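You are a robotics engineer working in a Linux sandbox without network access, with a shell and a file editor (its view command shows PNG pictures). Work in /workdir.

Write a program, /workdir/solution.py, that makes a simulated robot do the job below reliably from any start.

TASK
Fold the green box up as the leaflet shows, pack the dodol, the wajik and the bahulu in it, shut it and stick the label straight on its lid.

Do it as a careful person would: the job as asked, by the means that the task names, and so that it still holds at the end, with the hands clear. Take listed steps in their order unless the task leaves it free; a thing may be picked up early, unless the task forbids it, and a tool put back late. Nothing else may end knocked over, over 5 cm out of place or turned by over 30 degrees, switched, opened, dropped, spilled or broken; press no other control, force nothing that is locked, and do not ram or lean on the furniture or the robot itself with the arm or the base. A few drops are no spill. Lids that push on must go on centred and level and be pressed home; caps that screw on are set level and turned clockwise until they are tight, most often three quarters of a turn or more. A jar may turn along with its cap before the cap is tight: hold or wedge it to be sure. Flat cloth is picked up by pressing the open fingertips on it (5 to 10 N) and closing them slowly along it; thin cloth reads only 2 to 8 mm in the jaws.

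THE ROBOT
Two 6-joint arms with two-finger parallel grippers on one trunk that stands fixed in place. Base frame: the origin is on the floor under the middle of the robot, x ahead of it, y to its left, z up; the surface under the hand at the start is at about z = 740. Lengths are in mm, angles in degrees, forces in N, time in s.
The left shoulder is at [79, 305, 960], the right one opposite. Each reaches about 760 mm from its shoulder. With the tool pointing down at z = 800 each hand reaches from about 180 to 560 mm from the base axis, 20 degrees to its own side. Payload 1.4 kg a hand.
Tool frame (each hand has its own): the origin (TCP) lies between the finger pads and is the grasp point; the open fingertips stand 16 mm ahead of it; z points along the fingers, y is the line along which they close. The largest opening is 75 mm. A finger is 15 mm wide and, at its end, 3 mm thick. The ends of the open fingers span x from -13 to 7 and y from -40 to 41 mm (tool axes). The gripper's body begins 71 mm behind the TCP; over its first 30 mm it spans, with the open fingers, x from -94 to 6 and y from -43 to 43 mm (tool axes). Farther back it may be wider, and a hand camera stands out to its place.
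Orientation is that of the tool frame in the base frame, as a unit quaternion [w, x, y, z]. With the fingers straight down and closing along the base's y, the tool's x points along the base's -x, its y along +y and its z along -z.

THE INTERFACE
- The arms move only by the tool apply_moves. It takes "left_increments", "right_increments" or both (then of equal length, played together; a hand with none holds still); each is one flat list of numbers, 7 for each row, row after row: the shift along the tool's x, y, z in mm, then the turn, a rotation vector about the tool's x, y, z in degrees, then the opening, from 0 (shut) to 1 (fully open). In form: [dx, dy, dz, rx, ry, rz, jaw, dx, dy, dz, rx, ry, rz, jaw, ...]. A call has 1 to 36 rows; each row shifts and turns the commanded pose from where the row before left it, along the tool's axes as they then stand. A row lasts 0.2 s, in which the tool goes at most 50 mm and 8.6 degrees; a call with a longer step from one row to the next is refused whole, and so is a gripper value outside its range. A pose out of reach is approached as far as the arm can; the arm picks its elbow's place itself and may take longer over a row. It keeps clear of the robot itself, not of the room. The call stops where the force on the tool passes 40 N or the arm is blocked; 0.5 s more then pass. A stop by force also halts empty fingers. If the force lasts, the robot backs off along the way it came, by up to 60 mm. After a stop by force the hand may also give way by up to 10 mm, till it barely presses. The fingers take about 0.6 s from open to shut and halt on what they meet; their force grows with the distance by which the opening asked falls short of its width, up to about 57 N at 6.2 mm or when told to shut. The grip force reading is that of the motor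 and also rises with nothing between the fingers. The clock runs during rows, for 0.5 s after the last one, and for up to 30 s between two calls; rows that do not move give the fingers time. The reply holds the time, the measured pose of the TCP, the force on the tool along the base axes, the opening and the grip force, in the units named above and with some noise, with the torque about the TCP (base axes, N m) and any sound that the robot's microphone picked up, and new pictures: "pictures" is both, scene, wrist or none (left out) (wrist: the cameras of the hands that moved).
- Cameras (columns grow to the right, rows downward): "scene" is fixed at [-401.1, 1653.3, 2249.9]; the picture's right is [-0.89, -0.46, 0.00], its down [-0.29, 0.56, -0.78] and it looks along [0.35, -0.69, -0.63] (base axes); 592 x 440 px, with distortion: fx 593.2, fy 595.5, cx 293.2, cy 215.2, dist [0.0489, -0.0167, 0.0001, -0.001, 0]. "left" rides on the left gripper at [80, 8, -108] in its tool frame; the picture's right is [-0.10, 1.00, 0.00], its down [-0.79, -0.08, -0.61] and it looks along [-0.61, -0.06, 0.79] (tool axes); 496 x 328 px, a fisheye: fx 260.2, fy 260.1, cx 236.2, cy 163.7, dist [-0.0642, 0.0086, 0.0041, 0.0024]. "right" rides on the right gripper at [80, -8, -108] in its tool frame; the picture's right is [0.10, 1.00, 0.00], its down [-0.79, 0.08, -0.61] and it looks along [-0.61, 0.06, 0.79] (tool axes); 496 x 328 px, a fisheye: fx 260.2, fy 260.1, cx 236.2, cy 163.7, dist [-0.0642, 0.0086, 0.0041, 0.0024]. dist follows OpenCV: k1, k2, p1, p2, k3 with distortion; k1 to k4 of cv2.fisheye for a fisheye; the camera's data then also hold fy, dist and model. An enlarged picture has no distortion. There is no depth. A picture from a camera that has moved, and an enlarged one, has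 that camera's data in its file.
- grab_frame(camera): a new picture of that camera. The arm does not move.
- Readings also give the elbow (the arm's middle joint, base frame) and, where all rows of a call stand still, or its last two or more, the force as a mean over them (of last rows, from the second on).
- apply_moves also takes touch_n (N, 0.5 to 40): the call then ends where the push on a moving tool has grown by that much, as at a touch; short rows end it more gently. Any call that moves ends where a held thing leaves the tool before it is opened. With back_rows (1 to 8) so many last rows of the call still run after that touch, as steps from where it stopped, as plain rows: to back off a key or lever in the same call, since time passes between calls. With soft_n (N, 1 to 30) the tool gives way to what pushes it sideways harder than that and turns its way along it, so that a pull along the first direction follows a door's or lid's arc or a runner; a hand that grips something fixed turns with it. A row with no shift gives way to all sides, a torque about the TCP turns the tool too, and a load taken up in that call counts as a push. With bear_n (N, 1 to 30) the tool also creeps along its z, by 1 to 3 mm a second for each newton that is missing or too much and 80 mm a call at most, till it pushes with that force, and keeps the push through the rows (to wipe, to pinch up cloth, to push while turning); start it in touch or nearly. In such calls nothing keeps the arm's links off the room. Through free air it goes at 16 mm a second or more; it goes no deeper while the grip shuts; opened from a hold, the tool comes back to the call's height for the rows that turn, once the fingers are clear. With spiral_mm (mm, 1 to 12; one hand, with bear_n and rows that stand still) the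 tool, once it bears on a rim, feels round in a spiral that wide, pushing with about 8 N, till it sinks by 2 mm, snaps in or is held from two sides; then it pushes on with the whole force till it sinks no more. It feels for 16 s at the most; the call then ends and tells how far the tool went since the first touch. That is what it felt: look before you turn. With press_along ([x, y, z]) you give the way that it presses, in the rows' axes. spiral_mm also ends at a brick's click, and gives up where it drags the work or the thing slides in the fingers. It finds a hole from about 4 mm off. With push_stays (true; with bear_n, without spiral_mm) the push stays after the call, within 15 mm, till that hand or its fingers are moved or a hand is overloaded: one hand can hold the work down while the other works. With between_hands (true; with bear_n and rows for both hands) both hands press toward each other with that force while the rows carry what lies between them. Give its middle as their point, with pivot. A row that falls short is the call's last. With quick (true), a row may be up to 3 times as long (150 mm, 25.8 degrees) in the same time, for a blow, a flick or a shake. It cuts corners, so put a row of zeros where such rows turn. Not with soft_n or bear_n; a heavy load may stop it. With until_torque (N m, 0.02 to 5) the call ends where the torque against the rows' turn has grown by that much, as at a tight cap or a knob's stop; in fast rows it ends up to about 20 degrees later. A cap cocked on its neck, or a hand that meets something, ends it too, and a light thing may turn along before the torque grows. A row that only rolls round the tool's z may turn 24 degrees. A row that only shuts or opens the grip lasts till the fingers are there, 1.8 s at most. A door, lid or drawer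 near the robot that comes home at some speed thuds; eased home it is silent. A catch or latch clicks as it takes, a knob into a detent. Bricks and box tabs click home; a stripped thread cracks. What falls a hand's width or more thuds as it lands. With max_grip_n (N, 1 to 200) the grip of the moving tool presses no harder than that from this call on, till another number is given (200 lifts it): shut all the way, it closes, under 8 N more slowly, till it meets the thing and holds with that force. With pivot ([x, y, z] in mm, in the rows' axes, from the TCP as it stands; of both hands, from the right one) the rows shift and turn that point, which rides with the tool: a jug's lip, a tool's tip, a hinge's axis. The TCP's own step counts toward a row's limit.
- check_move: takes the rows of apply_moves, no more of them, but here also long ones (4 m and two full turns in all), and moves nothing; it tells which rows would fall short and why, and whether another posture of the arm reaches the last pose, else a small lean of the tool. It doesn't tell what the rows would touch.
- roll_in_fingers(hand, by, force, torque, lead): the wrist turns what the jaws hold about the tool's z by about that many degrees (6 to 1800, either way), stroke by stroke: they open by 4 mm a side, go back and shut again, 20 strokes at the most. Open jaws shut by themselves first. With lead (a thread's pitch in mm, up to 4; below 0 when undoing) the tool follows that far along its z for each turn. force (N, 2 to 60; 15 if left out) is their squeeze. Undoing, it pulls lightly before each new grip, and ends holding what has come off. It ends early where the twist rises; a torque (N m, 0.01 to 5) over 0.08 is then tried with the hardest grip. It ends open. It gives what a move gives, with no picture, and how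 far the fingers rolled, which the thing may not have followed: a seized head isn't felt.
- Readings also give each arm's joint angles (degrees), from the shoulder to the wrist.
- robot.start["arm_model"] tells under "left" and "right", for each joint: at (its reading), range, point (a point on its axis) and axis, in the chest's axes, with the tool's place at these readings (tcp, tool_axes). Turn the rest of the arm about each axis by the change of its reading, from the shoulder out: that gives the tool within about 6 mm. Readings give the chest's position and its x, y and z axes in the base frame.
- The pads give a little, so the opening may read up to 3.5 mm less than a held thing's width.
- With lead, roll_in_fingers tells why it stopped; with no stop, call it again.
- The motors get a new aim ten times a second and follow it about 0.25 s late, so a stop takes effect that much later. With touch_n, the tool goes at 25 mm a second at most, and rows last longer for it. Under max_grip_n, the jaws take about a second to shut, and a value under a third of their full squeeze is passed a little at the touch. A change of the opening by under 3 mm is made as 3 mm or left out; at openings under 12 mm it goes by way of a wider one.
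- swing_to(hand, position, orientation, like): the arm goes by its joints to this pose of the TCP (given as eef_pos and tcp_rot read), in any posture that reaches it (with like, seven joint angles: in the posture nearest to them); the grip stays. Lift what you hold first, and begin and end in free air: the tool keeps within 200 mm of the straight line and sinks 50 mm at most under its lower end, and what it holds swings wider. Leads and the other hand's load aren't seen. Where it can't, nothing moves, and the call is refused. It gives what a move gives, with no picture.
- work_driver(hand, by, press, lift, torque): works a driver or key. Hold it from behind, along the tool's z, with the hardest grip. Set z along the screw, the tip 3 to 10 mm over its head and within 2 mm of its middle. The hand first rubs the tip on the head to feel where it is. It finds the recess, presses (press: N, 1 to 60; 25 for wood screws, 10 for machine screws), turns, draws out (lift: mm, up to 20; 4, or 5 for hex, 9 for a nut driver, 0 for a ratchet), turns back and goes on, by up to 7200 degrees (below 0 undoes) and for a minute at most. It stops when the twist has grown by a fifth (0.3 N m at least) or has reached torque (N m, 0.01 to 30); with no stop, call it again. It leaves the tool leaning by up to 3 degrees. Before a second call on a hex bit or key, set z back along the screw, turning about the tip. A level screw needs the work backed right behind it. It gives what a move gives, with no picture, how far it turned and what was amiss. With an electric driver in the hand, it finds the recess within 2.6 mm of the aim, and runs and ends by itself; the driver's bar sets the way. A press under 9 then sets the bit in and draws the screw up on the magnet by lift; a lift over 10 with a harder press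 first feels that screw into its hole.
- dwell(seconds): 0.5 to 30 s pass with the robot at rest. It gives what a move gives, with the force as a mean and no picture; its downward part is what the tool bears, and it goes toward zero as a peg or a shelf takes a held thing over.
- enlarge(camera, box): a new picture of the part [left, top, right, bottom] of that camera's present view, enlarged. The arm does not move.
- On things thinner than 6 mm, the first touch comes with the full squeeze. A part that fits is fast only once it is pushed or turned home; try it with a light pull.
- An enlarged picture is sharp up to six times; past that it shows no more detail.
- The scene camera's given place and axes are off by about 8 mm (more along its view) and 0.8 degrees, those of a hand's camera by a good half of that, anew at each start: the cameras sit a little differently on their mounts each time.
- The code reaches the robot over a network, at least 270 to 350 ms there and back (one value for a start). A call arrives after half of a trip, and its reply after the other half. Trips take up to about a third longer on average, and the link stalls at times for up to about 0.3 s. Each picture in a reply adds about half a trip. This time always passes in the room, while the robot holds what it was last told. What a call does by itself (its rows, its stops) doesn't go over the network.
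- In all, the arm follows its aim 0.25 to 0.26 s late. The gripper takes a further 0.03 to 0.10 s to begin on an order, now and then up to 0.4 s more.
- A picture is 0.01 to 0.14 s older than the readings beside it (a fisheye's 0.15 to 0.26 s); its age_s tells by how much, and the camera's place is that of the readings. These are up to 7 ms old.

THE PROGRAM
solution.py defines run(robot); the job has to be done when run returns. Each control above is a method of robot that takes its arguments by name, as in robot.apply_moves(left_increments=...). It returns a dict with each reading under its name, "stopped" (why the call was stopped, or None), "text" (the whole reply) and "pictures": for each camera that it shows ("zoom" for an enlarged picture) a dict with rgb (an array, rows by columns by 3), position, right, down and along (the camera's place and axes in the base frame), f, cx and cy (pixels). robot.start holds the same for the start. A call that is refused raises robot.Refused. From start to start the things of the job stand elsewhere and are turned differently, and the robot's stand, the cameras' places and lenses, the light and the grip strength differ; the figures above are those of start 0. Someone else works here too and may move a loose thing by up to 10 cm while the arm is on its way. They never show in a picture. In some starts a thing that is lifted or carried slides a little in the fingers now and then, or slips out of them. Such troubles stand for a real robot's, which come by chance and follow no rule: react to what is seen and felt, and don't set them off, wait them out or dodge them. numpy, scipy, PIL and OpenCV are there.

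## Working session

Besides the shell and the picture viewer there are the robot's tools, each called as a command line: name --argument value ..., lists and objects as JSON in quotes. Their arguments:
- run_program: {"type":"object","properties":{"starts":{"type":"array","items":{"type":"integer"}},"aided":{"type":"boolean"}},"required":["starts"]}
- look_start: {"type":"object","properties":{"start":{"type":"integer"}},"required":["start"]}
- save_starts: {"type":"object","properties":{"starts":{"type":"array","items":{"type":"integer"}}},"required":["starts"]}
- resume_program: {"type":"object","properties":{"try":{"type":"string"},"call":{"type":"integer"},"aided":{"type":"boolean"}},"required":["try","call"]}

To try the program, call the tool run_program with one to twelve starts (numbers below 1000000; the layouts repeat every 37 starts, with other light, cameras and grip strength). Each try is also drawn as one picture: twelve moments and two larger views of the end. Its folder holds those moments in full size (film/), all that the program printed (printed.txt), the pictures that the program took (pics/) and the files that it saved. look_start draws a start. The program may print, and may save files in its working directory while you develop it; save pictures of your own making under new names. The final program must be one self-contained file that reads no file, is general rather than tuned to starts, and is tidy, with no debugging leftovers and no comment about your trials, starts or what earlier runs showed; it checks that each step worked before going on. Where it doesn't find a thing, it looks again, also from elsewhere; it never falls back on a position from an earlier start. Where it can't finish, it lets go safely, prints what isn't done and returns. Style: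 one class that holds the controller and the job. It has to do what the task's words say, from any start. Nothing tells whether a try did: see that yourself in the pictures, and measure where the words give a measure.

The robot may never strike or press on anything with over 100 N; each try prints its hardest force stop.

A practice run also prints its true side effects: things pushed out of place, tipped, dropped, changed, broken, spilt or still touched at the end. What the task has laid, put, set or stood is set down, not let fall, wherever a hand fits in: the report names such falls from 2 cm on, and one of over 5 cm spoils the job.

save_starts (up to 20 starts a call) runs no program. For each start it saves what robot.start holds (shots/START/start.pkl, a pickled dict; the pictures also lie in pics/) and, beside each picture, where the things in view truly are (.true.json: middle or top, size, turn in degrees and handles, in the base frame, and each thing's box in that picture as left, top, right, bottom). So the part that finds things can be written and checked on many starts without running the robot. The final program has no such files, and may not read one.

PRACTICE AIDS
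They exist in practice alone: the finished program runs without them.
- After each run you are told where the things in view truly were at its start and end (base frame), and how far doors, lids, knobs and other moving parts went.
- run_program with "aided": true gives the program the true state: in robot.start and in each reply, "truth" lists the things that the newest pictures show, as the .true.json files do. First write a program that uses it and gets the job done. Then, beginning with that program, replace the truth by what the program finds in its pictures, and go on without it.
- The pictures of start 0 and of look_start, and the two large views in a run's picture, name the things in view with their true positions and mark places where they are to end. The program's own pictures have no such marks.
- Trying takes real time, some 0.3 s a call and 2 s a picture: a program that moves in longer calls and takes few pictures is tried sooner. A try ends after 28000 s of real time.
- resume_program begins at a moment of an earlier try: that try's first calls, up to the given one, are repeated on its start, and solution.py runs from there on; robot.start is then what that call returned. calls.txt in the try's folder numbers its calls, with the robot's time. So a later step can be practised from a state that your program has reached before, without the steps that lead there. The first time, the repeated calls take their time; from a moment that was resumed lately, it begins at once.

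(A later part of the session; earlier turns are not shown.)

```bash
cd /workdir; wc -l src/*.py; cat src/01_const.py; cat src/60_work.py
```

```text
   158 src/00_head.py
   124 src/01_const.py
   312 src/10_arm.py
   181 src/15_room.py
   457 src/20_vision.py
   178 src/25_things.py
   316 src/30_plan.py
   496 src/40_fold.py
   535 src/50_pack.py
    66 src/60_work.py
     4 src/99_run.py
  2827 total


# The blank, lying flat. Each panel: its parent, the way in which it extends from its crease,
# the crease's distance from the middle along that way, and its outline from crease end to crease end.
HALF_CARD = 1.5
FLOOR_X, FLOOR_Y, WALL = 98.3, 54.1, 63.1
EAR = [(95, 57), (143, 58), (147, 62), (147, 100), (122, 114), (95, 115.2)]
MIDDLE_PANELS = {
    "front": ("floor", -Y, 54.1, [(-97, -54.1), (-97, -117.3), (-11, -117.3), (-7.5, -109.5), (0, -106.5),
                                  (7.5, -109.5), (11, -117.3), (97, -117.3), (97, -54.1)]),
    "back": ("floor", Y, 54.1, [(97, 54.1), (97, 117.2), (-97, 117.2), (-97, 54.1)]),
    "lid": ("back", Y, 117.2, [(88, 117.2), (88, 221.8), (-88, 221.8), (-88, 117.2)]),
    "tuck": ("lid", Y, 221.8, [(83.5, 221.8), (83.5, 262), (81, 271), (75, 277), (67, 280), (-67, 280),
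                               (-75, 277), (-81, 271), (-83.5, 262), (-83.5, 221.8)]),
}
SIDE_PANELS = {
    "front ear": ("front", 95, [(x, -y) for x, y in EAR[::-1]]),
    "back ear": ("back", 95, EAR),
    "outer": ("floor", 98.3, [(98.3, -55.5), (161.3, -55.5), (161.3, 55.5), (98.3, 55.5)]),
    "top": ("outer", 161.3, [(161.3, -53.5), (168.1, -53.5), (168.1, 53.5), (161.3, 53.5)]),
    "inner": ("top", 168.1, [(168.1, -51.5), (232, -49), (232, 49), (168.1, 51.5)]),
    "wing": ("lid", 87, [(87, 118), (100, 123), (115, 132), (130, 146), (143.5, 165), (143.5, 197), (87, 216.8)]),
}
SLOT = [(89, 17), (89, 39.5), (94, 39.5), (94, 17), (89, 17)]

# The sweets in the order of packing, with the hues of their wrappers (0 is red, 1 yellow), and the things' sizes.
SWEETS = {"dodol": (0.15, 0.55), "wajik": (0.55, 1.0), "bahulu": (-0.3, 0.15)}
SWEET, FEEDER, LABEL = np.array([46.0, 85, 18]), np.array([118.0, 120, 75]), np.array([60.0, 80])

# The left gripper's outline as its camera sees it when it is open, from the fingertips.
GRIPPER_OUTLINE = [
    [(6.5, -62, -75), (7.4, -61.1, -71.3), (7.4, -55.1, -56.6), (7.1, -47.6, -38), (6.7, -44.4, -28.9),
     (6, -40.2, -1.3), (6, -37.5, -1.3), (-7.3, -37.5, -1.6), (-37.1, -37.5, -44.1), (-48.4, -37.5, -60.8)],
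    [(-36.4, 37.5, -47.6), (-8.8, 37.5, -3.4), (6, 37.5, -1.3), (6, 40.2, -1.3), (7.2, 44.4, -29.9),
     (7.6, 49.8, -44), (7.1, 59.8, -67), (6.4, 60.6, -80.6)],
    [(2.3, -17.9, -88.6), (2.3, -1, -88.6)],
    [(8.4, 3.1, -81.7), (8.5, 21, -81.7)],
]

PALM = np.array([8.4, 0, -81.7])

# For each joint: how far its motor and its gear give (degrees per N m), and its dead band from friction.
SOFTNESS = 1 / np.radians([80, 80, 80, 10, 10, 10])
GIVE = np.array([0.1, 0.03, 0.04, 0.25, 0.55, 0.4])
DEAD_BAND = np.array([0.22, 0.9, 0.62, 0.63, 0.48, 0.5])
# How far the fingertips are told beyond what they press on at most, lest the robot take the arm for blocked.
USUAL_LAG, LONGEST_LAG, SHOVE_LAG = 108.0, 128.0, 190.0
# What is learnt about an arm: joint offsets, pose of its base, pose of its camera, give under load.
ARM_MEAN = np.r_[np.zeros(18), 0, 0, -0.1, 0.6, 0.9, 0]
ARM_SPREAD = np.r_[np.full(6, 3.0), 1, 1, 1, 15, 15, 8, 0.4, 0.4, 0.4, 4, 4, 6, 0.01, 0.2, 0.3, 0.5, 0.5, 0.5]
LOOK_NOISE = np.r_[np.full(3, 0.15), np.full(3, 0.7)]
# The plate that carries the arms, and where the left hand waits.
PLATE, PARK = (np.array([-150, -600, 801]), np.array([151, 600, 864])), np.array([260, 420, 930])

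# A crease: its stiffness and that of the lid's (N mm per degree and mm of length), the share of a bend that stays,
# the bend that springs back whole, and the time in which that part sets too while the bend is held.
CREASE, LID_CREASE, SET_SHARE, YIELD, CREEP = 0.013, 0.048, 0.6, 15.0, 10.0
# Flaps that are lifted off the table: their length, and where along the crease they can be taken.
FLAPS = {"front": (63.2, (-72, -45, 45, 72)), "lid": (104.6, (-60, 0, 60)), "tuck": (58.2, (-48, 0, 48)),
         **{f"{h} inner": (60.0, (0,)) for h in HANDS}, **{f"{h} wing": (56.5, (181 * SIDE[h],)) for h in HANDS}}
HOLD, PINCH_HOLD, LEVER_PRESS, PINCH_PRESS, SWEET_GRIP, TWIST = 15.0, 7.0, 19.0, 3.8, 4.0, 450.0
FLAP_TIME, WALL_TIME, TUCK_TIME, WING_PEAK, LID_PRESS, WEDGE_LEVER = 14, 18, 24, 153, 22.0, 45.0
# Pressing a rolled wall home: where along it the palm bears, the steady force and the brief one, and the jaws' openings.
RIDGE_SPOT, RIDGE_PRESS, SHOVE, LOOSE, SNUG = -36.0, 27.0, 37.0, 14.5, 9.8
# Grips on a sweet: how far the hand leans along it, and how far from its middle it is taken.
GRIP_LEANS, GRIP_OFFSETS = (0, 14, -14, 24, -24, 31, -31, 42, -42, 55, -55), (0, 8, -8, 15, -15, 26, -26)
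# How wide the fingers open between two sweets to make room for the third.
ROOM = 51.0
# How far from the label's middle the fingertips hold it and how far it follows them as they leave; the middle of the shut lid's top.
LABEL_GRIP, LABEL_DRAG, LID = 23.0, 3.0, np.array([0, 1.8, WALL + 2 * HALF_CARD])
# The time (s) after which the job is given up.
PATIENCE = 2300


class Snag(Exception):
    """A step that did not go as planned."""


def to(goal=None, **more):
    """A waypoint: goal (pose of the fingertips), force, at (where it acts), jaw, step, rows, angles (of the box)."""
    return dict(more, goal=goal)


def aimed(along, x):
    """The turn of a hand with its fingers along a way and its camera toward x."""
    along = unit(along)
    x = unit(x - along * dot(along, np.asarray(x, float))[..., None])
    return np.stack(np.broadcast_arrays(x, np.cross(along, x), along), -1)


def placed(turn, place, at=(0, 0, 0)):
    """The pose with this turn that puts the hand's point `at` on a place."""
    return pose(turn, place) @ shift(-np.asarray(at, float))


def choices(*lists):
    """All the combinations of some values, as one array for each list."""
    return [v.ravel() for v in np.meshgrid(*(np.asarray(v) for v in lists), indexing="ij")]


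def uprights(tilts=(14, 28)):
    """Turns of a hand that points more or less down, and their tilts."""
    tilt, way, roll = choices((0, *tilts), range(0, 360, 45), range(0, 360, 45))
    tilt, way, roll = (v[(tilt > 0) | (way == 0)] for v in (tilt, way, roll))
    return spin(np.c_[cos(way), sin(way), 0 * way], tilt) @ spin(Z, roll) @ spin(Y, 180), tilt


def drag(force):
    """The level part of a force on the box, less the friction that its downward part makes."""
    level = force * (1, 1, 0)
    return level * np.clip(1 + 0.3 * force[..., 2] / (norm(level) + 0.01), 0, 1)[..., None]


def block(place, size):
    return place, size * (-0.5, -0.5, 0), size * (0.5, 0.5, 1)


def box_distance(points, low, high):
    gap = np.maximum(low - points, points - high)
    return norm(np.maximum(gap, 0)) + np.minimum(gap.max(-1), 0)


class Packer:
    """The controller of the two arms, and the job."""

    # ---------------------------------------------------------------- the job

    def get_bearings(self):
        """Learns the errors of both arms from the flat blank, and finds the table's edge and the things."""
        views = [self.prepare(h, self.robot.start["pictures"][h]) for h in HANDS]
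        for view in views:
            self.fit_mount(view)
            self.look(view.hand, view)
        for h in HANDS:
            self.park(OTHER[h])
            views += self.calibrate(h, 9)
            colours = np.vstack([view.rgb[::6, ::6].reshape(-1, 3) for view in views if view.hand == h])
            self.arms[h].white = np.median(colours[colours.min(1) > np.percentile(colours.min(1), 60)], 0)
        self.table_edge = self.find_table_edge(views)
        self.note_leaflet()
        for view in views:
            self.notice(view)
            if view.hand == "right" and "label" not in self.things:
                self.note_label(view)
        self.seek_label()
        for name in SWEETS:
            if name not in self.things:
                self.seek(name)
        self.note_leaflet()

    def note_leaflet(self):
        """Keeps the arms from the back of the table, where the leaflet stands, except where things are known to lie."""
        back = max(self.table_edge + 460, carry(self.box, self.edges.points)[:, 0].max())
        ys = [place[1, 3] for _, place in self.things.values() if place[0, 3] > back - 110]
        left, right = min([y - 85 for y in ys if y > 0] + [600]), max([y + 85 for y in ys if y < 0] + [-600])
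        self.obstacles["leaflet"] = (planar(back, 0, 0) @ pose(spin(Y, 20)), np.array([0, right, 0]), np.array([200, left, 300]))

    def persist(self, lack, one_try, tries):
        """Repeats a stage until it finds that it is done. After any mishap it lets go and looks at the box again."""
        for _ in range(tries):
            try:
                if one_try():
                    return
            except Exception as mishap:
                with suppress(Exception):
                    self.recover(mishap)
                    self.inspect("left", {})
            if self.reply["t"] > PATIENCE:
                break
        raise Snag(lack)

    def work(self):
        try:
            self.get_bearings()
            self.persist("the box is not folded", self.fold_tray, 75)
            for name in SWEETS:
                self.persist(f"the {name} is not packed", lambda: self.pack(name), 12)
            with suppress(Snag):
                self.persist("the sweets lie apart", self.close_ranks, 7)
            self.persist("the lid is not shut", self.shut_lid, 20)
            self.persist("the label is not on the lid", self.stick_label, 10)
            self.persist("the lid has not stayed shut", self.shut_lid, 3)
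            print("done")
        except Snag as snag:
            print("not done:", snag)
        for h in HANDS:
            with suppress(Snag):
                self.arms[h].load = 0
                self.travel(h, shift(0, 0, 60) @ self.arms[h].goal, OPEN)
                self.park(h)
```

```bash
cd /workdir; cat src/50_pack.py
```

```text
    # ---------------------------------------------------------------- packing

    @staticmethod
    def sweet_grips():
        """The poses of a hand on a sweet, and their costs."""
        lean, offset = choices(GRIP_LEANS, GRIP_OFFSETS)
        return placed(spin(Z, 90) @ spin(Y, 180 + lean), np.c_[0 * lean, offset, 3 + 0 * lean],
                      np.c_[-6.3 * np.sign(lean), 0 * lean, 0 * lean]), abs(lean) / 4 + abs(offset) / 3

    def sweet_step(self, title, name, places, costs, jaws, grips=None):
        """A hand comes down to a sweet at one of some places (box frame), changes its opening and goes up again."""
        poses, grip_costs = self.sweet_grips()
        k, grip = choices(range(len(places)), range(len(poses)) if grips is None else grips)
        goals = places[k] @ poses[grip]
        lifts = ((0, -36, 92), (0, -4, 72), (0, -2, 24)) if title == "put" else ((0, 0, 55), (0, 0, 24))
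        ways = [to(shift(lift) @ goals, step=20) for lift in lifts]
        step = self.step(f"{title} the {name}", self.put, costs[k] + grip_costs[grip], (name, *self.packed),
                         above=[dict(ways[0], jaw=jaws[0])], near=ways[1:], down=[to(goals, step=8)],
                         jaw=[to(jaw=jaws[1], rows=2)], up=[dict(way) for way in ways[::-1]])
        step.grips, step.name, step.places, step.down = grip, name, places[k], goals
        return step

    def takes(self, name, grips=None, askew=False):
        """The jobs that take a sweet off the table, the best first. Askew, the fingers turn it as they close."""
        yaw, roll = choices((0, 16, -16, 32, -32), (0, 9, -9)) if askew else np.zeros((2, 1))
        turns = pose(spin(Z, yaw) @ spin(Y, roll), np.outer(abs(roll) / 2.6, Z))
        places = inv(self.box) @ self.things[name][1] @ np.vstack([turns, pose(spin(Z, 180)) @ turns])
        step = self.sweet_step("take", name, places, np.tile(abs(yaw) / 2 + abs(roll), 2), (OPEN if askew else 68, SWEET[0]), grips)
        jobs = [job for h in HANDS for job in self.variants(step, h, self.box, self.margins.get(step.title, 0), 60)]
        return sorted(jobs, key=lambda job: job.cost)

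    def take(self, job):
        """Takes a sweet with a light grip, after a last look at it from above."""
        h, name = job.hand, job.step.name
        planned = self.things[name][1]
        self.approach(job)
        view = self.shoot(h)
        seen = view.found.get(name)
        if seen is None and self.sweet_at(view, name, carry(planned, np.outer((-34, -27, 27, 34), Y) + SWEET * Z)).sum() > 1:
            seen = planned
        if seen is None or norm(seen[:3, 3] - planned[:3, 3]) > 20:
            raise Snag(f"the {name} is not where it was")
        turn = wrap(2 * (heading(seen) - heading(planned))) / 2
        job.place = planar(*seen[:2, 3], heading(planned) + turn) @ inv(planned) @ self.box
        for phase in ("near", "down"):
            self.play(job, phase)
            self.settle(h)
        self.arms[h].load = 40
        self.play(job, "jaw", max_grip_n=SWEET_GRIP)
        self.await_jaws(h)
        self.note(name, None)
        self.check_grip(h, name)
        self.play(job, "up")
        self.check_grip(h, name)

    def nudge_step(self, name, side, end):
        """Shut fingers push a sweet's long side, in the middle or at one end, to where it is easier to take."""
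        place, shoulder = self.things[name][1], self.arms["left"].points[0]
        shares = np.array([0, 0.25, 0.5, 0.75, 1])
        moves = swing(-17 * end * Y, Z, 60 * side * end * shares) if end else shift(np.outer(shares, -70 * side * X))
        start, after = (carry(inv(place @ move), shoulder)[:2] for move in moves[[0, -1]])
        turns, tilts = uprights((20, 36, 50, 58))
        turns = spin(Z, np.degrees(np.arctan2(start[1], start[0]))) @ turns
        balls, radii = carry(pose(turns, 8 * Z), self.fingers[:, :3]), self.fingers[:, 3]
        out = SWEET[0] / 2 + np.where(balls[..., 2] - radii < SWEET[2], radii - side * balls[..., 0], 0).max(1).clip(max=13)
        goals = inv(self.box) @ place @ pose(turns, carry(moves, np.c_[side * out, 29 * end + 0 * out, 8 + 0 * out]))
        clear = shift((inv(self.box) @ place)[:3, 0] * side * 7) @ goals[0]
        costs = tilts / 12 + out / 8 + max(norm(after) - 560, 260 - norm(after), 0) / 2 + abs(unit(after)[0]) * (8 if norm(after) < 625 else -12)
        step = self.step("push the " + name, self.nudge, costs, (name,), above=[to(shift(0, 0, 40) @ clear, jaw=0)], near=[to(clear, step=12)],
                         push=[to(goal, step=9) for goal in goals], leave=[to(shift(0, 0, 50) @ goals[-1])])
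        step.name, step.aim = name, place @ moves[-1]
        return step if norm(after) < max(norm(start), 610) else None

    def free_sweet(self, name):
        """Pushes a sweet that can't be taken as it lies, or moves the box away from it."""
        steps = [self.nudge_step(name, side, end) for side in (1, -1) for end in (1, 0, -1)]
        jobs = [self.arrange(step, self.box) for step in steps if step]
        if any(jobs):
            return self.nudge(min(filter(None, jobs), key=lambda job: job.step.costs[job.hand][job.index]))
        self.obstacles[name] = block(self.things[name][1], np.array([170, 170, 200]))
        self.advance([(0, self.spread_step(0))], move=True)

    def nudge(self, job):
        self.approach(job)
        self.play(job, "near", max_grip_n=200)
        self.settle(job.hand)
        self.play(job, "push")
        self.note(job.step.name, job.step.aim)
        self.play(job, "leave")

    def check_grip(self, h, name):
        if not SWEET[0] - 8 < self.width(h) < SWEET[0] + 5:
            self.arms[h].load = 0
            raise Snag(f"the {name} is not in the fingers")

    def sweet_at(self, view, name, points):
        """Whether a view shows a sweet's wrapper at each of some points."""
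        return sample(np.float32(self.wrappers(view)[name]), project(view.camera, carry(inv(self.eye(view)), points)), 0) > 0.5

    def slipped(self, job, view):
        """How far the sweet has slid along itself in the fingers, from where its nearer end is seen."""
        h, step = job.hand, job.step
        sweet = self.where(h) @ inv(step.down[job.index]) @ step.places[job.index]
        way = np.sign(carry(inv(sweet), self.eye(view)[:3, 3])[1])
        offs = np.arange(-18.0, 19)
        height = SWEET[2] * (abs(carry(inv(sweet), self.eye(view)[:3, 3])[1]) < SWEET[1] / 2)
        seen = self.sweet_at(view, step.name, carry(sweet, np.outer(way * (SWEET[1] / 2 + offs), Y) + height * Z))
        return sweet[:3, 1] * way * (offs[seen].max() + 0.5 if seen.any() else 0)

    def put(self, job):
        """Sets down the sweet that a hand carries."""
        h, a = job.hand, self.arms[job.hand]
        self.begin(job)
        self.check_grip(h, job.step.name)
        job.place = shift(-self.slipped(job, self.shoot(h)) * (1, 1, 0)) @ job.place
        self.play(job, "near")
        self.settle(h)
        self.check_grip(h, job.step.name)
        self.play(job, "down")
        self.move({h: to(force=-1.5 * Z, rows=2)})
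        self.note(job.step.name, job.place @ job.step.places[job.index] @ shift(0, 0, -job.step.places[job.index, 2, 3]))
        a.load = 0
        self.play(job, "jaw")
        self.play(job, "up")

    def put_step(self, name, places, costs, takes=None):
        """The step that sets a sweet down at one of some places: with any grip, or with those by which it can be taken."""
        grips = takes and sorted({job.step.grips[job.index] for job in takes})
        step = self.sweet_step("put", name, np.vstack([places, places @ pose(spin(Z, 180))]), np.tile(costs, 2), (SWEET[0], SWEET[0] + 4.5), grips)
        for h in HANDS if takes else ():
            step.gaps[h][~np.isin(step.grips, [job.step.grips[job.index] for job in takes if job.hand == h])] = -1
        return step

    def free_spots(self, grips):
        """Poses (box frame) on the free table at which the left hand can take a sweet with one of some grips, and their costs."""
        x, y, yaw = choices(np.arange(self.table_edge + 80, 540, 40), range(100, 520, 40), range(0, 360, 24))
        places = planar(x, y, yaw)
        blocks = [*self.obstacles.values(), *self.box_slabs().values(), block(self.box, np.array([200, 110, 3]))]
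        room = np.min([box_distance(carry(inv(frame), places[:, :3, 3] + 30 * Z), low - 200 * Z, high) for frame, low, high in blocks], 0)
        q, spare = self.motor_angles("left", places[:, None] @ self.sweet_grips()[0][grips])
        k = np.flatnonzero((room > 55) & (spare.max(1) > 8))
        k = k[self.room(self.body("left", q[k, spare[k].argmax(1)], OPEN)) > 8]
        costs = self.random.uniform(0, 8, len(k)) - np.minimum(room[k], 130) / 4 - np.minimum(spare[k].max(1), 20) / 2
        best = np.argsort(costs)[:24]
        return inv(self.box) @ places[k[best]], costs[best]

    def shift_sweet(self, take, put, grips):
        """Takes a sweet and sets it down. If that fails with it still held, sets it down on the table."""
        try:
            self.take(take)
            put.step.run(put)
        except Snag as snag:
            if self.arms[take.hand].load:
                with suppress(Snag):
                    self.check_grip(take.hand, take.step.name)
            self.recover(snag)
            self.inspect(take.hand, {})
            for step in (put.step, self.put_step(take.step.name, *self.free_spots(grips), [take])) * 2:
                step.gaps[take.hand][step.grips != take.step.grips[take.index]], step.gaps[OTHER[take.hand]][:] = -1, -1
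                job = self.arms[take.hand].load and self.arrange(step, self.box)
                with suppress(Snag):
                    job and self.put(job)

    def spread_step(self, x):
        """Shut fingers go down between the sweets and open, to make room for one more. They push at the middle, lest the sweets turn."""
        y, lean = choices((9, 6, 3, -2, -8), (32, 36, 40, 44, 48))
        goals = placed(spin(Z, 90) @ spin(Y, 180 - lean), np.c_[0 * y, y, 10 + 0 * y], 6.3 * X)
        return self.step("make room", self.spread, 3 * abs(y + 1 - 0.23 * lean), tuple(SWEETS), above=[to(shift(x, -24, 80) @ goals, jaw=OPEN)],
                         near=[to(jaw=0, rows=3), to(shift(x, -4, 60) @ goals), to(shift(x, 0, 22) @ goals, step=25)],
                         down=[to(shift(x, 0, 0) @ goals, step=8)],
                         spread=[to(shift(x * (ROOM - jaw) / ROOM, 0, 0) @ goals, jaw=jaw, rows=2) for jaw in (20, 32, 44, ROOM)],
                         leave=[to(jaw=40, rows=2), to(shift(0, -4, 60) @ goals), to(shift(0, -24, 80) @ goals)])

    def play_all(self, job):
        self.begin(job)
        for phase in list(job.step.phases)[1:]:
            self.play(job, phase, max_grip_n=200)
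            if phase == "near":
                self.settle(job.hand)

    def spread(self, job):
        self.play_all(job)
        for spot in self.packed.values():
            spot[0, 3] = np.copysign(max(abs(spot[0, 3]), (ROOM + SWEET[0]) / 2 + 4.5), spot[0, 3])

    def pack(self, name):
        """One try at bringing a sweet into the box, or a step toward it. Tells whether it was there already."""
        if name in self.packed:
            return True
        if self.packed:
            self.view_inside()
        xs = np.arange(-34.0, 35)
        ends = [carry(spot, np.outer((-42, 0, 42), Y))[:, 0] for other, spot in self.packed.items() if other != name]
        room = np.min([abs(xs[:, None] - end).min(1) - SWEET[0] / 2 for end in ends] or [99 - xs], 0)
        x, room = xs[room.argmax()], room.max()
        if 6 < room < (27, 25, 0)[min(self.failures.get("make room", 0), 2)]:
            self.advance([(0, self.spread_step(x))])
            return False
        self.seek(name)
        if name in self.packed:
            return False
        slot = planar(x, 2, 0, 2 * HALF_CARD + SWEET[2] * (room < 25))[None]
        step = self.put_step(name, slot, np.zeros(1))
        grips = np.unique(step.grips[step.gaps["left"] >= min(step.gaps["left"].max(), 1)])
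        takes = self.takes(name, grips)
        step = takes and self.put_step(name, slot, np.zeros(1), takes)
        put = step and self.arrange(step, self.box)
        if takes and not put:
            self.advance([(0, step)], move=True)
            return False
        if not put:
            takes = self.takes(name) or self.takes(name, askew=True)
            put = takes and self.arrange(self.put_step(name, *self.free_spots(grips), takes[:12]), self.box)
        if not put:
            self.free_sweet(name)
            return False
        take = next(job for job in takes if job.hand == put.hand and job.step.grips[job.index] == put.step.grips[put.index])
        self.shift_sweet(take, put, grips)
        self.seek(name)
        return False

    def snug_step(self, name, jaw=44):
        """A hand astride a side wall runs one finger down its inner face, and pushes the sweet there toward the middle."""
        out = np.sign(self.packed[name][0, 3])
        y, flip, lean = choices((0, 7, -7), (1, -1), (0, 16, -16, 26, -26, 34, -34, 42, -42, 50, -50))
        x = Y * flip[:, None]
        turns = aimed(-Z * cos(lean[:, None]) + x * sin(lean[:, None]), x)

        def at(face, z, back=0, **more):
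            tips = np.c_[0 * y + out * (face + jaw / 2), y - back * np.sign(lean * flip), 0 * y + z]
            return to(placed(turns, tips, np.outer(-6.3 * np.sign(lean), X)), jaw=jaw, **more)

        step = self.step(f"push the {name} in", self.snug, abs(lean) / 8 + abs(y) / 2, [name, *self.side_wall("right" if out > 0 else "left")],
                         above=[at(77, 100, 24)], near=[at(77, 72, 4), at(77, 32)],
                         push=[at(92, 32, rows=4), at(92, 12, rows=4), to(rows=2), at(73, 12, rows=5), to(rows=2)],
                         leave=[at(78, 16), at(78, 72, 4), at(78, 100, 24)])
        step.name = name
        return step

    def snug(self, job):
        self.play_all(job)
        spot = self.packed[job.step.name]
        spot[0, 3] = np.copysign(SWEET[0] + 1, spot[0, 3])

    def close_ranks(self):
        """One try at pushing the outer sweets clear of where the lid's wings come down. Tells whether they are clear already."""
        steps = [(0, self.snug_step(name)) for name, spot in self.packed.items() if abs(spot[0, 3]) > SWEET[0] + 3]
        if steps:
            self.advance(steps)
        return not steps

    # ---------------------------------------------------------------- shutting

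    def wing_step(self, name, yaw):
        """One finger sweeps a wing of the upright lid round and squeezes it toward the lid, which the other finger backs.

        The other hand steadies the lid by its tuck.
        """
        panel, rest, lid = self.panels[name], self.angles[name], self.folded()["lid"]
        flip, lean = choices((1, -1), (40, 30, 48, 55, 20))
        x, costs = panel.axis * flip[:, None], abs(lean - 40) / 5
        lean = lean * np.where(x[:, 1] > 0.5, -1, 1)
< truncated lines 264-278 >
...ush, costs, (name, "lid"), True,
            above=[at(rest, 0, 15, 65)], over=[at(rest, 0, 15)] + [at(a, rows=1 + (a > 100)) for a in (rest, *angles, peak)],
            leave=[at(after + (peak - after) * t, t, radius=38 - 6 * t, rows=3) for t in (0.72, 0.35, 0)]
            + [at(after - 6, 0, 8, radius=38), at(after - 6, 0, 8, 60)])
        step.holds, step.after, step.disturbs = dict(over=FLAP_TIME), {name: after}, ["lid", "tuck"]
        ways, _, costs = self.pinch_ways("tuck", (10, -10, 35, -35, 58, -58), (0, 14, -14, 28, -28, 42, -42, 55, -55), self.angles["tuck"], 38, True)
        step.holders, step.hold = self.step("hold", None, costs, ("tuck",), above=ways[:1], on=[dict(ways[1], angles={name: 125})]), 1.0
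        return step

    def tuck_step(self, peak):
        """A hand pinches the tuck and turns it over, pressing the box to the table through the lid.

        A lid that leans would slide the box under that press, so it gets less of it and is let bow instead.
        """
        rests = {name: self.angles[name] for name in ("lid", "tuck")}
        start, lid = max(rests["tuck"], 0), rests["lid"]
        bow, press = (np.interp(lid, (0, 10), ends) for ends in ((4, 9), (PINCH_PRESS, 0.6)))
        peak = min(peak, peak + 14 - lid - bow)
        ways, grip, costs = self.pinch_ways("tuck", (0, 30, -30, 52, -52, 66, -66), (0, 20, -20, 38, -38, 48, -48, 56, -56, 64, -64, 72, -72, 80, -80), start, 26)
        rest = self.set_by(start, peak, TUCK_TIME)

        def at(a, share):
            return self.linked("tuck", grip, {"lid": lid + bow * share, "tuck": a}, rests, press)

        step = self.step("fold the tuck", self.fold, costs, ("tuck", "lid"), above=ways[:1], pinch=ways[1:],
                         over=[at(start + (peak - start) * t, t ** 0.5) for t in np.linspace(0, 1, 9)[1:]],
                         back=[at(peak + (rest + 8 - peak) * t, 1 - t / 2) for t in (0.33, 0.67, 1)],
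                         leave=self.letting_go("tuck", grip, {"lid": lid + bow / 2, "tuck": rest + 8}))
        step.seconds, step.after, step.disturbs = TUCK_TIME, {"tuck": rest}, ["lid"]
        return step

    def shut_step(self, heel, bent=140):
        """The front finger pushes the tuck down till the jaws hold tuck and lid as a wedge. The hand swings the wedge over
        till the tuck's end is behind the front wall and lets the tuck go, and the rear finger pushes the lid home.

        The hand pushes downward all the while, since a push along the lid's way would slide the box.
        """
        spot, flip, lean = choices((0, 24, -24, 48, -48), (1, -1), (0, 14, -14, 28, -28))
        x, costs = X * flip[:, None], abs(lean) / 4 + abs(spot) / 8
        upright = aimed(-Z * cos(lean[:, None]) + x * sin(lean[:, None]), x)
        start, rest, corner = self.angles["lid"], self.angles["tuck"], self.panels["tuck"].hinge * Y
        first, second = (np.interp(start, (0, 10, 40), (more, more + 10, 44)) for more in (14, 22))
        caught = max(rest + 12, 100)

        def at(angles, tilt, point, finger, jaw, force, **more):
            tip = np.c_[-6.3 * np.sign(lean), finger * np.sign(upright[:, 1, 1]) * jaw / 2, 0 * lean]
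            return to(placed(spin(X, tilt) @ upright, point + X * spot[:, None], tip), jaw=jaw, at=tip, force=force, angles=angles, **more)

        def on_tuck(lid, tuck, clear=0, up=0, press=1.0, **more):
            angles = {"lid": lid, "tuck": tuck}
            frames = self.folded(angles)
            front, rear, normal = carry(frames["tuck"], corner + 41 * Y), carry(frames["lid"], corner - heel * Y), frames["lid"][:3, 2]
            tilt = np.clip(np.degrees(np.arctan2(*(rear - front)[:0:-1])), max(lid - 42, -14), 36)
            jaw = (rear - front) @ normal / (spin(X, tilt) @ Y @ normal) + clear
            push = frames["tuck"][:3, 2] * self.moment("tuck", tuck) / 41 if clear else -Z * press * self.moment("lid", lid) / WEDGE_LEVER
            return at(angles, tilt, front + up * Z, -1, min(jaw, OPEN), push, **more)

        def on_lid(lid, press, tilt=0, jaw=OPEN, up=0, **more):
            point = carry(self.folded({"lid": lid})["lid"], corner - heel * Y)
            return at({"lid": lid, "tuck": 90 + (90 - lid) * 0.7}, tilt, point + up * Z, 1, jaw, -Z * press, **more)

        def home(press):
            stages = (73, 1.5, 27, 38), (75, 2, 14, 46), (78, 3, 3, 55), (82, 4, 0, 64), (88, 5, 0, OPEN), (90, 5, 0, OPEN)
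            return [on_lid(lid, press * self.moment("lid", lid) / (104 - heel) + more, tilt, jaw, rows=3) for lid, more, tilt, jaw in stages]

        above = on_tuck(start, rest, OPEN, 55)
        step = self.step(
            "shut the lid", self.shut, costs, ("lid", "tuck"), above=[above], near=[on_tuck(start, rest, OPEN, 12)],
            over=[on_tuck(start + (first - start) * t ** 0.6, rest + (caught - rest) * t, 12 - 9 * t, rows=2) for t in (0, 0.25, 0.5, 0.75, 1)],
            wedge=[on_tuck(first + (second - first) * t, caught + (bent - caught) * t, press=t, rows=2) for t in (0.25, 0.5, 0.75, 1)],
            down=[on_tuck(lid, bent, rows=2) for lid in np.linspace(second, 72, 9)[1:]],
            home=home(1), press=[on_lid(90, LID_PRESS, rows=4)], leave=[on_lid(90, 0, rows=4), on_lid(90, 0, up=70)],
            away=[dict(above, angles={"lid": 45})])
        step.harder = [([on_tuck(72, bent, press=press, rows=4)], home(press)) for press in (1.4, 1.8)]
        step.back = [on_tuck(lid, bent, press=0, rows=2) for lid in (60, 50, 42)] + [on_tuck(40, 90, 12, rows=5), on_tuck(40, 90, OPEN, 60)]
        step.after, step.disturbs, tuck = {"lid": 90}, ["tuck"], self.set_by(rest, bent, 6)
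        step.mishaps = [{"lid": lid, "tuck": tuck if lid < 60 else 90 + (90 - lid) * 0.7} for lid in (15, 30, 42, 54, 66, 78)]
        return step

    def shortfall(self, h):
        """How far above their aim the fingertips have been held up."""
        return self.where(h)[2, 3] - self.arms[h].goal[2, 3]

    def shut(self, job):
        h = job.hand
        self.begin(job)
        for phase in ("near", "over", "wedge", "down"):
            self.play(job, phase, max_grip_n=200)
            if phase != "wedge":
                self.settle(h)
        home = "home"
        for harder, firmer in job.step.harder:
            if self.shortfall(h) > 4:
                home = firmer
                self.play(job, harder)
                self.wait(CREEP / 2)
        if self.shortfall(h) > 8:
            return self.play(job, job.step.back)
        self.play(job, home)
        if self.shortfall(h) < 3:
            self.angles.update(tuck=90, back=91)
            self.play(job, "press")
            self.wait(CREEP / 2)
        self.play(job, "leave")
        self.play(job, "away")

    def press_step(self, title, points, force):
        """Shut fingertips press straight down on some points of the lid, one after the other, and last near its front edge."""
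        turns, tilts = uprights()
        ways, hop = [], 14 + 95 * cos(min(self.angles["lid"], 90))
        for point in *points, LID - 40 * Y:
            above = to(pose(turns, point + hop * Z), force=0 * Z, rows=3)
            ways += [above, to(pose(turns, point), force=-2 * Z, rows=2), to(force=-force * Z, rows=2), to(rows=2), dict(above)]
        step = self.step(title, self.press, tilts / 3, tuple(self.panels), above=[to(pose(turns, points[0] + 70 * Z), jaw=OPEN)],
                         near=[to(jaw=0, rows=3), to(pose(turns, points[0] + (hop + 1) * Z))], press=ways[:-1],
                         leave=[ways[-1], to(pose(turns, LID - 40 * Y + 70 * Z))])
        step.after, step.mishaps = {"lid": 90, "tuck": 90}, [{"lid": 78, "tuck": 100}, {"lid": 54, "tuck": 45}]
        return step

    def press(self, job):
        """Presses on the lid, and feels whether it lies down on the walls."""
        self.begin(job)
        self.play(job, "near", max_grip_n=200)
        self.settle(job.hand)
        self.play(job, "press")
        self.lid_home = self.shortfall(job.hand) < 5
        self.play(job, "leave")

    def shut_lid(self):
        """One try at shutting the lid, at a place where it can then be labelled. Tells whether it was shut already."""
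        a, steps = self.angles, []
        self.lid_home &= a["lid"] > 70
        if self.lid_home:
            a.update(lid=90, tuck=90)
            return True
        if a["lid"] < 30:
            steps = [(abs(yaw) / 10, self.wing_step(side + " wing", yaw)) for side in HANDS if a[side + " wing"] < 82 for yaw in (0, 18, -18)]
            steps = steps or [(rank, self.tuck_step(peak)) for rank, peak in ((0, 102), (1, 95)) if a["tuck"] < 44]
        if a["lid"] > 64:
            steps = [(0, self.press_step("press the lid home", [LID - 40 * Y + x * X for x in (0, 50, -50)], 15))]
        if not steps:
            lay = self.lay_step(dict.fromkeys(self.peels(), 0))
            steps = [(abs(heel - 46), self.shut_step(heel)) for heel in (46, 50, 42)]
            for _, step in steps:
                step.needs = [lay] * (self.slack < 12)
        self.advance(steps)
        return False

    # ---------------------------------------------------------------- labelling

    @staticmethod
    def label_grips(places):
        """Poses of a hand that holds the end of a label at some places; their slopes, kinds of hold, and costs."""
        flips, leans = choices((1, -1), (0, 18, -18, 33, -33, -48, -62))
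        k, slope, kind = choices(range(len(places)), (45, 35, 55, 65, 76), range(len(flips)))
        turns = aimed(Y * cos(slope[:, None]) - Z * sin(slope[:, None]), X * flips[kind, None]) @ spin(Y, leans[kind])
        return places[k], pose(turns, -LABEL_GRIP * Y), slope, kind, abs(slope - 42) / 1.5 + abs(leans[kind]) / 3.5

    def peel_step(self, draw):
        """A hand pinches the end of the label that stands out from the feeder, and takes the label off, drawing it back by a share."""
        places, grips, _, kinds, costs = self.label_grips((inv(self.box) @ self.things["label"][1])[None])
        step = self.step("peel the label", self.peel, costs, ("label", "feeder"),
                         above=[to(places @ grips @ shift(0, 0, -48 - 12 * draw), jaw=44)], near=[to(places @ grips @ shift(0, 0, -25))],
                         on=[to(places @ grips)], pinch=[to(jaw=22, rows=2), to(places @ grips @ shift(0, 0, -1), jaw=0, rows=4)],
                         off=[to(places @ shift(0, -back * draw, up) @ grips, step=6) for back, up in ((6, 8), (18, 30), (30, 85))])
        step.kinds = kinds
        return step

    def peels(self):
        """The best job that takes the label, for each hand and each kind of hold."""
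        for share, draw in zip(*choices((1, 0), (1, 0, -0.6))):
            step = self.peel_step(draw)
            margin = share * self.margins.get(step.title, 0)
            jobs = {(h, step.kinds[job.index]): job for h in HANDS for job in self.variants(step, h, self.box, margin, 72)[::-1]}
            if jobs:
                return jobs
        return {}

    def peel(self, job):
        h = job.hand
        self.approach(job)
        for phase in ("near", "on"):
            self.play(job, phase)
            self.settle(h)
        self.play(job, "pinch", max_grip_n=200)
        self.play(job, "off")
        self.arms[h].load, self.label_hold = 40, (h, job.step.kinds[job.index])

    def lay_step(self, holds):
        """The label's free end is set on the lid and the rest lowered after it; the other hand holds it while the fingers leave.

        holds: the hands and kinds of hold to choose from, with their costs.
        """
        places, grips, slopes, kinds, costs = self.label_grips(planar(*LID[:2], np.array([0, 180]), LID[2]))
        free = LABEL[1] / 2 + LABEL_GRIP

        def at(angle, up=0, back=0, jaw=0, **more):
            lifts = np.c_[0 * slopes, LABEL_DRAG + free * (1 - cos(angle)) - back + jaw / 2 * sin(slopes),
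                          free * sin(angle) + up + (3 + jaw / 2) * cos(slopes)]
            return to(places @ shift(lifts) @ grips, jaw=jaw, **more)

        step = self.step("lay the label", self.lay, costs, tuple(self.panels), True,
                         above=[at(slopes, 40, angles={"lid": 90, "tuck": 90})], near=[at(slopes, 12)],
                         down=[at(slopes * share, step=6) for share in (1, 0.75, 0.5, 0.25, 0)] + [to(force=-2 * Z, rows=2)],
                         leave=[at(0 * slopes, 1, 0, 20, force=0 * Z, rows=3), at(0 * slopes, 3, 34, 20, step=5), at(0 * slopes, 60, 50, 20)])
        step.spots, step.hold = [LID + (x, y, 0) for x in (0, 16, -16) for y in (-32, -22, 22, 32)], 7.0
        step.held_from = -4
        for h in HANDS:
            extra = np.array([holds.get((h, kind), np.inf) for kind in kinds])
            step.gaps[h][np.isinf(extra)], step.costs[h] = -1, step.costs[h] + extra.clip(max=0)
        step.kinds = kinds
        return step

    def lay_job(self, holds):
        """The best way to lay a label that is held in one of some ways: with the other hand's help, or else without."""
        step = self.lay_step(holds)
        for step.held in True, False:
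            job = self.arrange(step, self.box)
            if job:
                return job
        raise Snag("the label can't be brought to the lid")

    def lay(self, job):
        self.begin(job)
        self.play(job, "near")
        self.settle(job.hand)
        self.arms[job.hand].load = 0
        self.play(job, "down")
        if job.holder:
            with suppress(Snag):
                self.hold(job)
        self.play(job, "leave")
        self.end(job)

    def label_on_lid(self):
        """Looks at the shut box from above. Returns the label's pose in the box frame, if it lies on the lid."""
        for h in "right", "left", "right":
            view = self.view_of(h, self.box @ shift(LID), np.array([150, 100, 0]), (200, 270))
            if view and self.look(h, view):
                place = self.spot_label(view, carry(self.box, LID), 45, True)
                return None if place is None else inv(self.box) @ place
        raise Snag("the lid can't be seen")

    def stick_label(self):
        """One try at taking the label to the lid, or at rubbing it on once it lies there. Tells whether that is done."""
        if not any(a.load for a in self.arms.values()):
            place = self.label_on_lid()
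            if not self.shut_lid():
                return False
            if place is not None:
                spots = carry(place, [(x, y, 0) for x, y in ((0, 0), (-19, 29), (19, 29), (19, 0), (19, -29), (-19, -29), (-19, 0))])
                return self.advance([(0, self.press_step("press the label on", spots, 11))])
            self.seek_label()
            peels = self.peels()
            lay = self.lay_job({hold: job.cost for hold, job in peels.items()})
            self.peel(peels[lay.hand, lay.step.kinds[lay.index]])
        self.lay(self.lay_job({self.label_hold: 0}))
        return False
```

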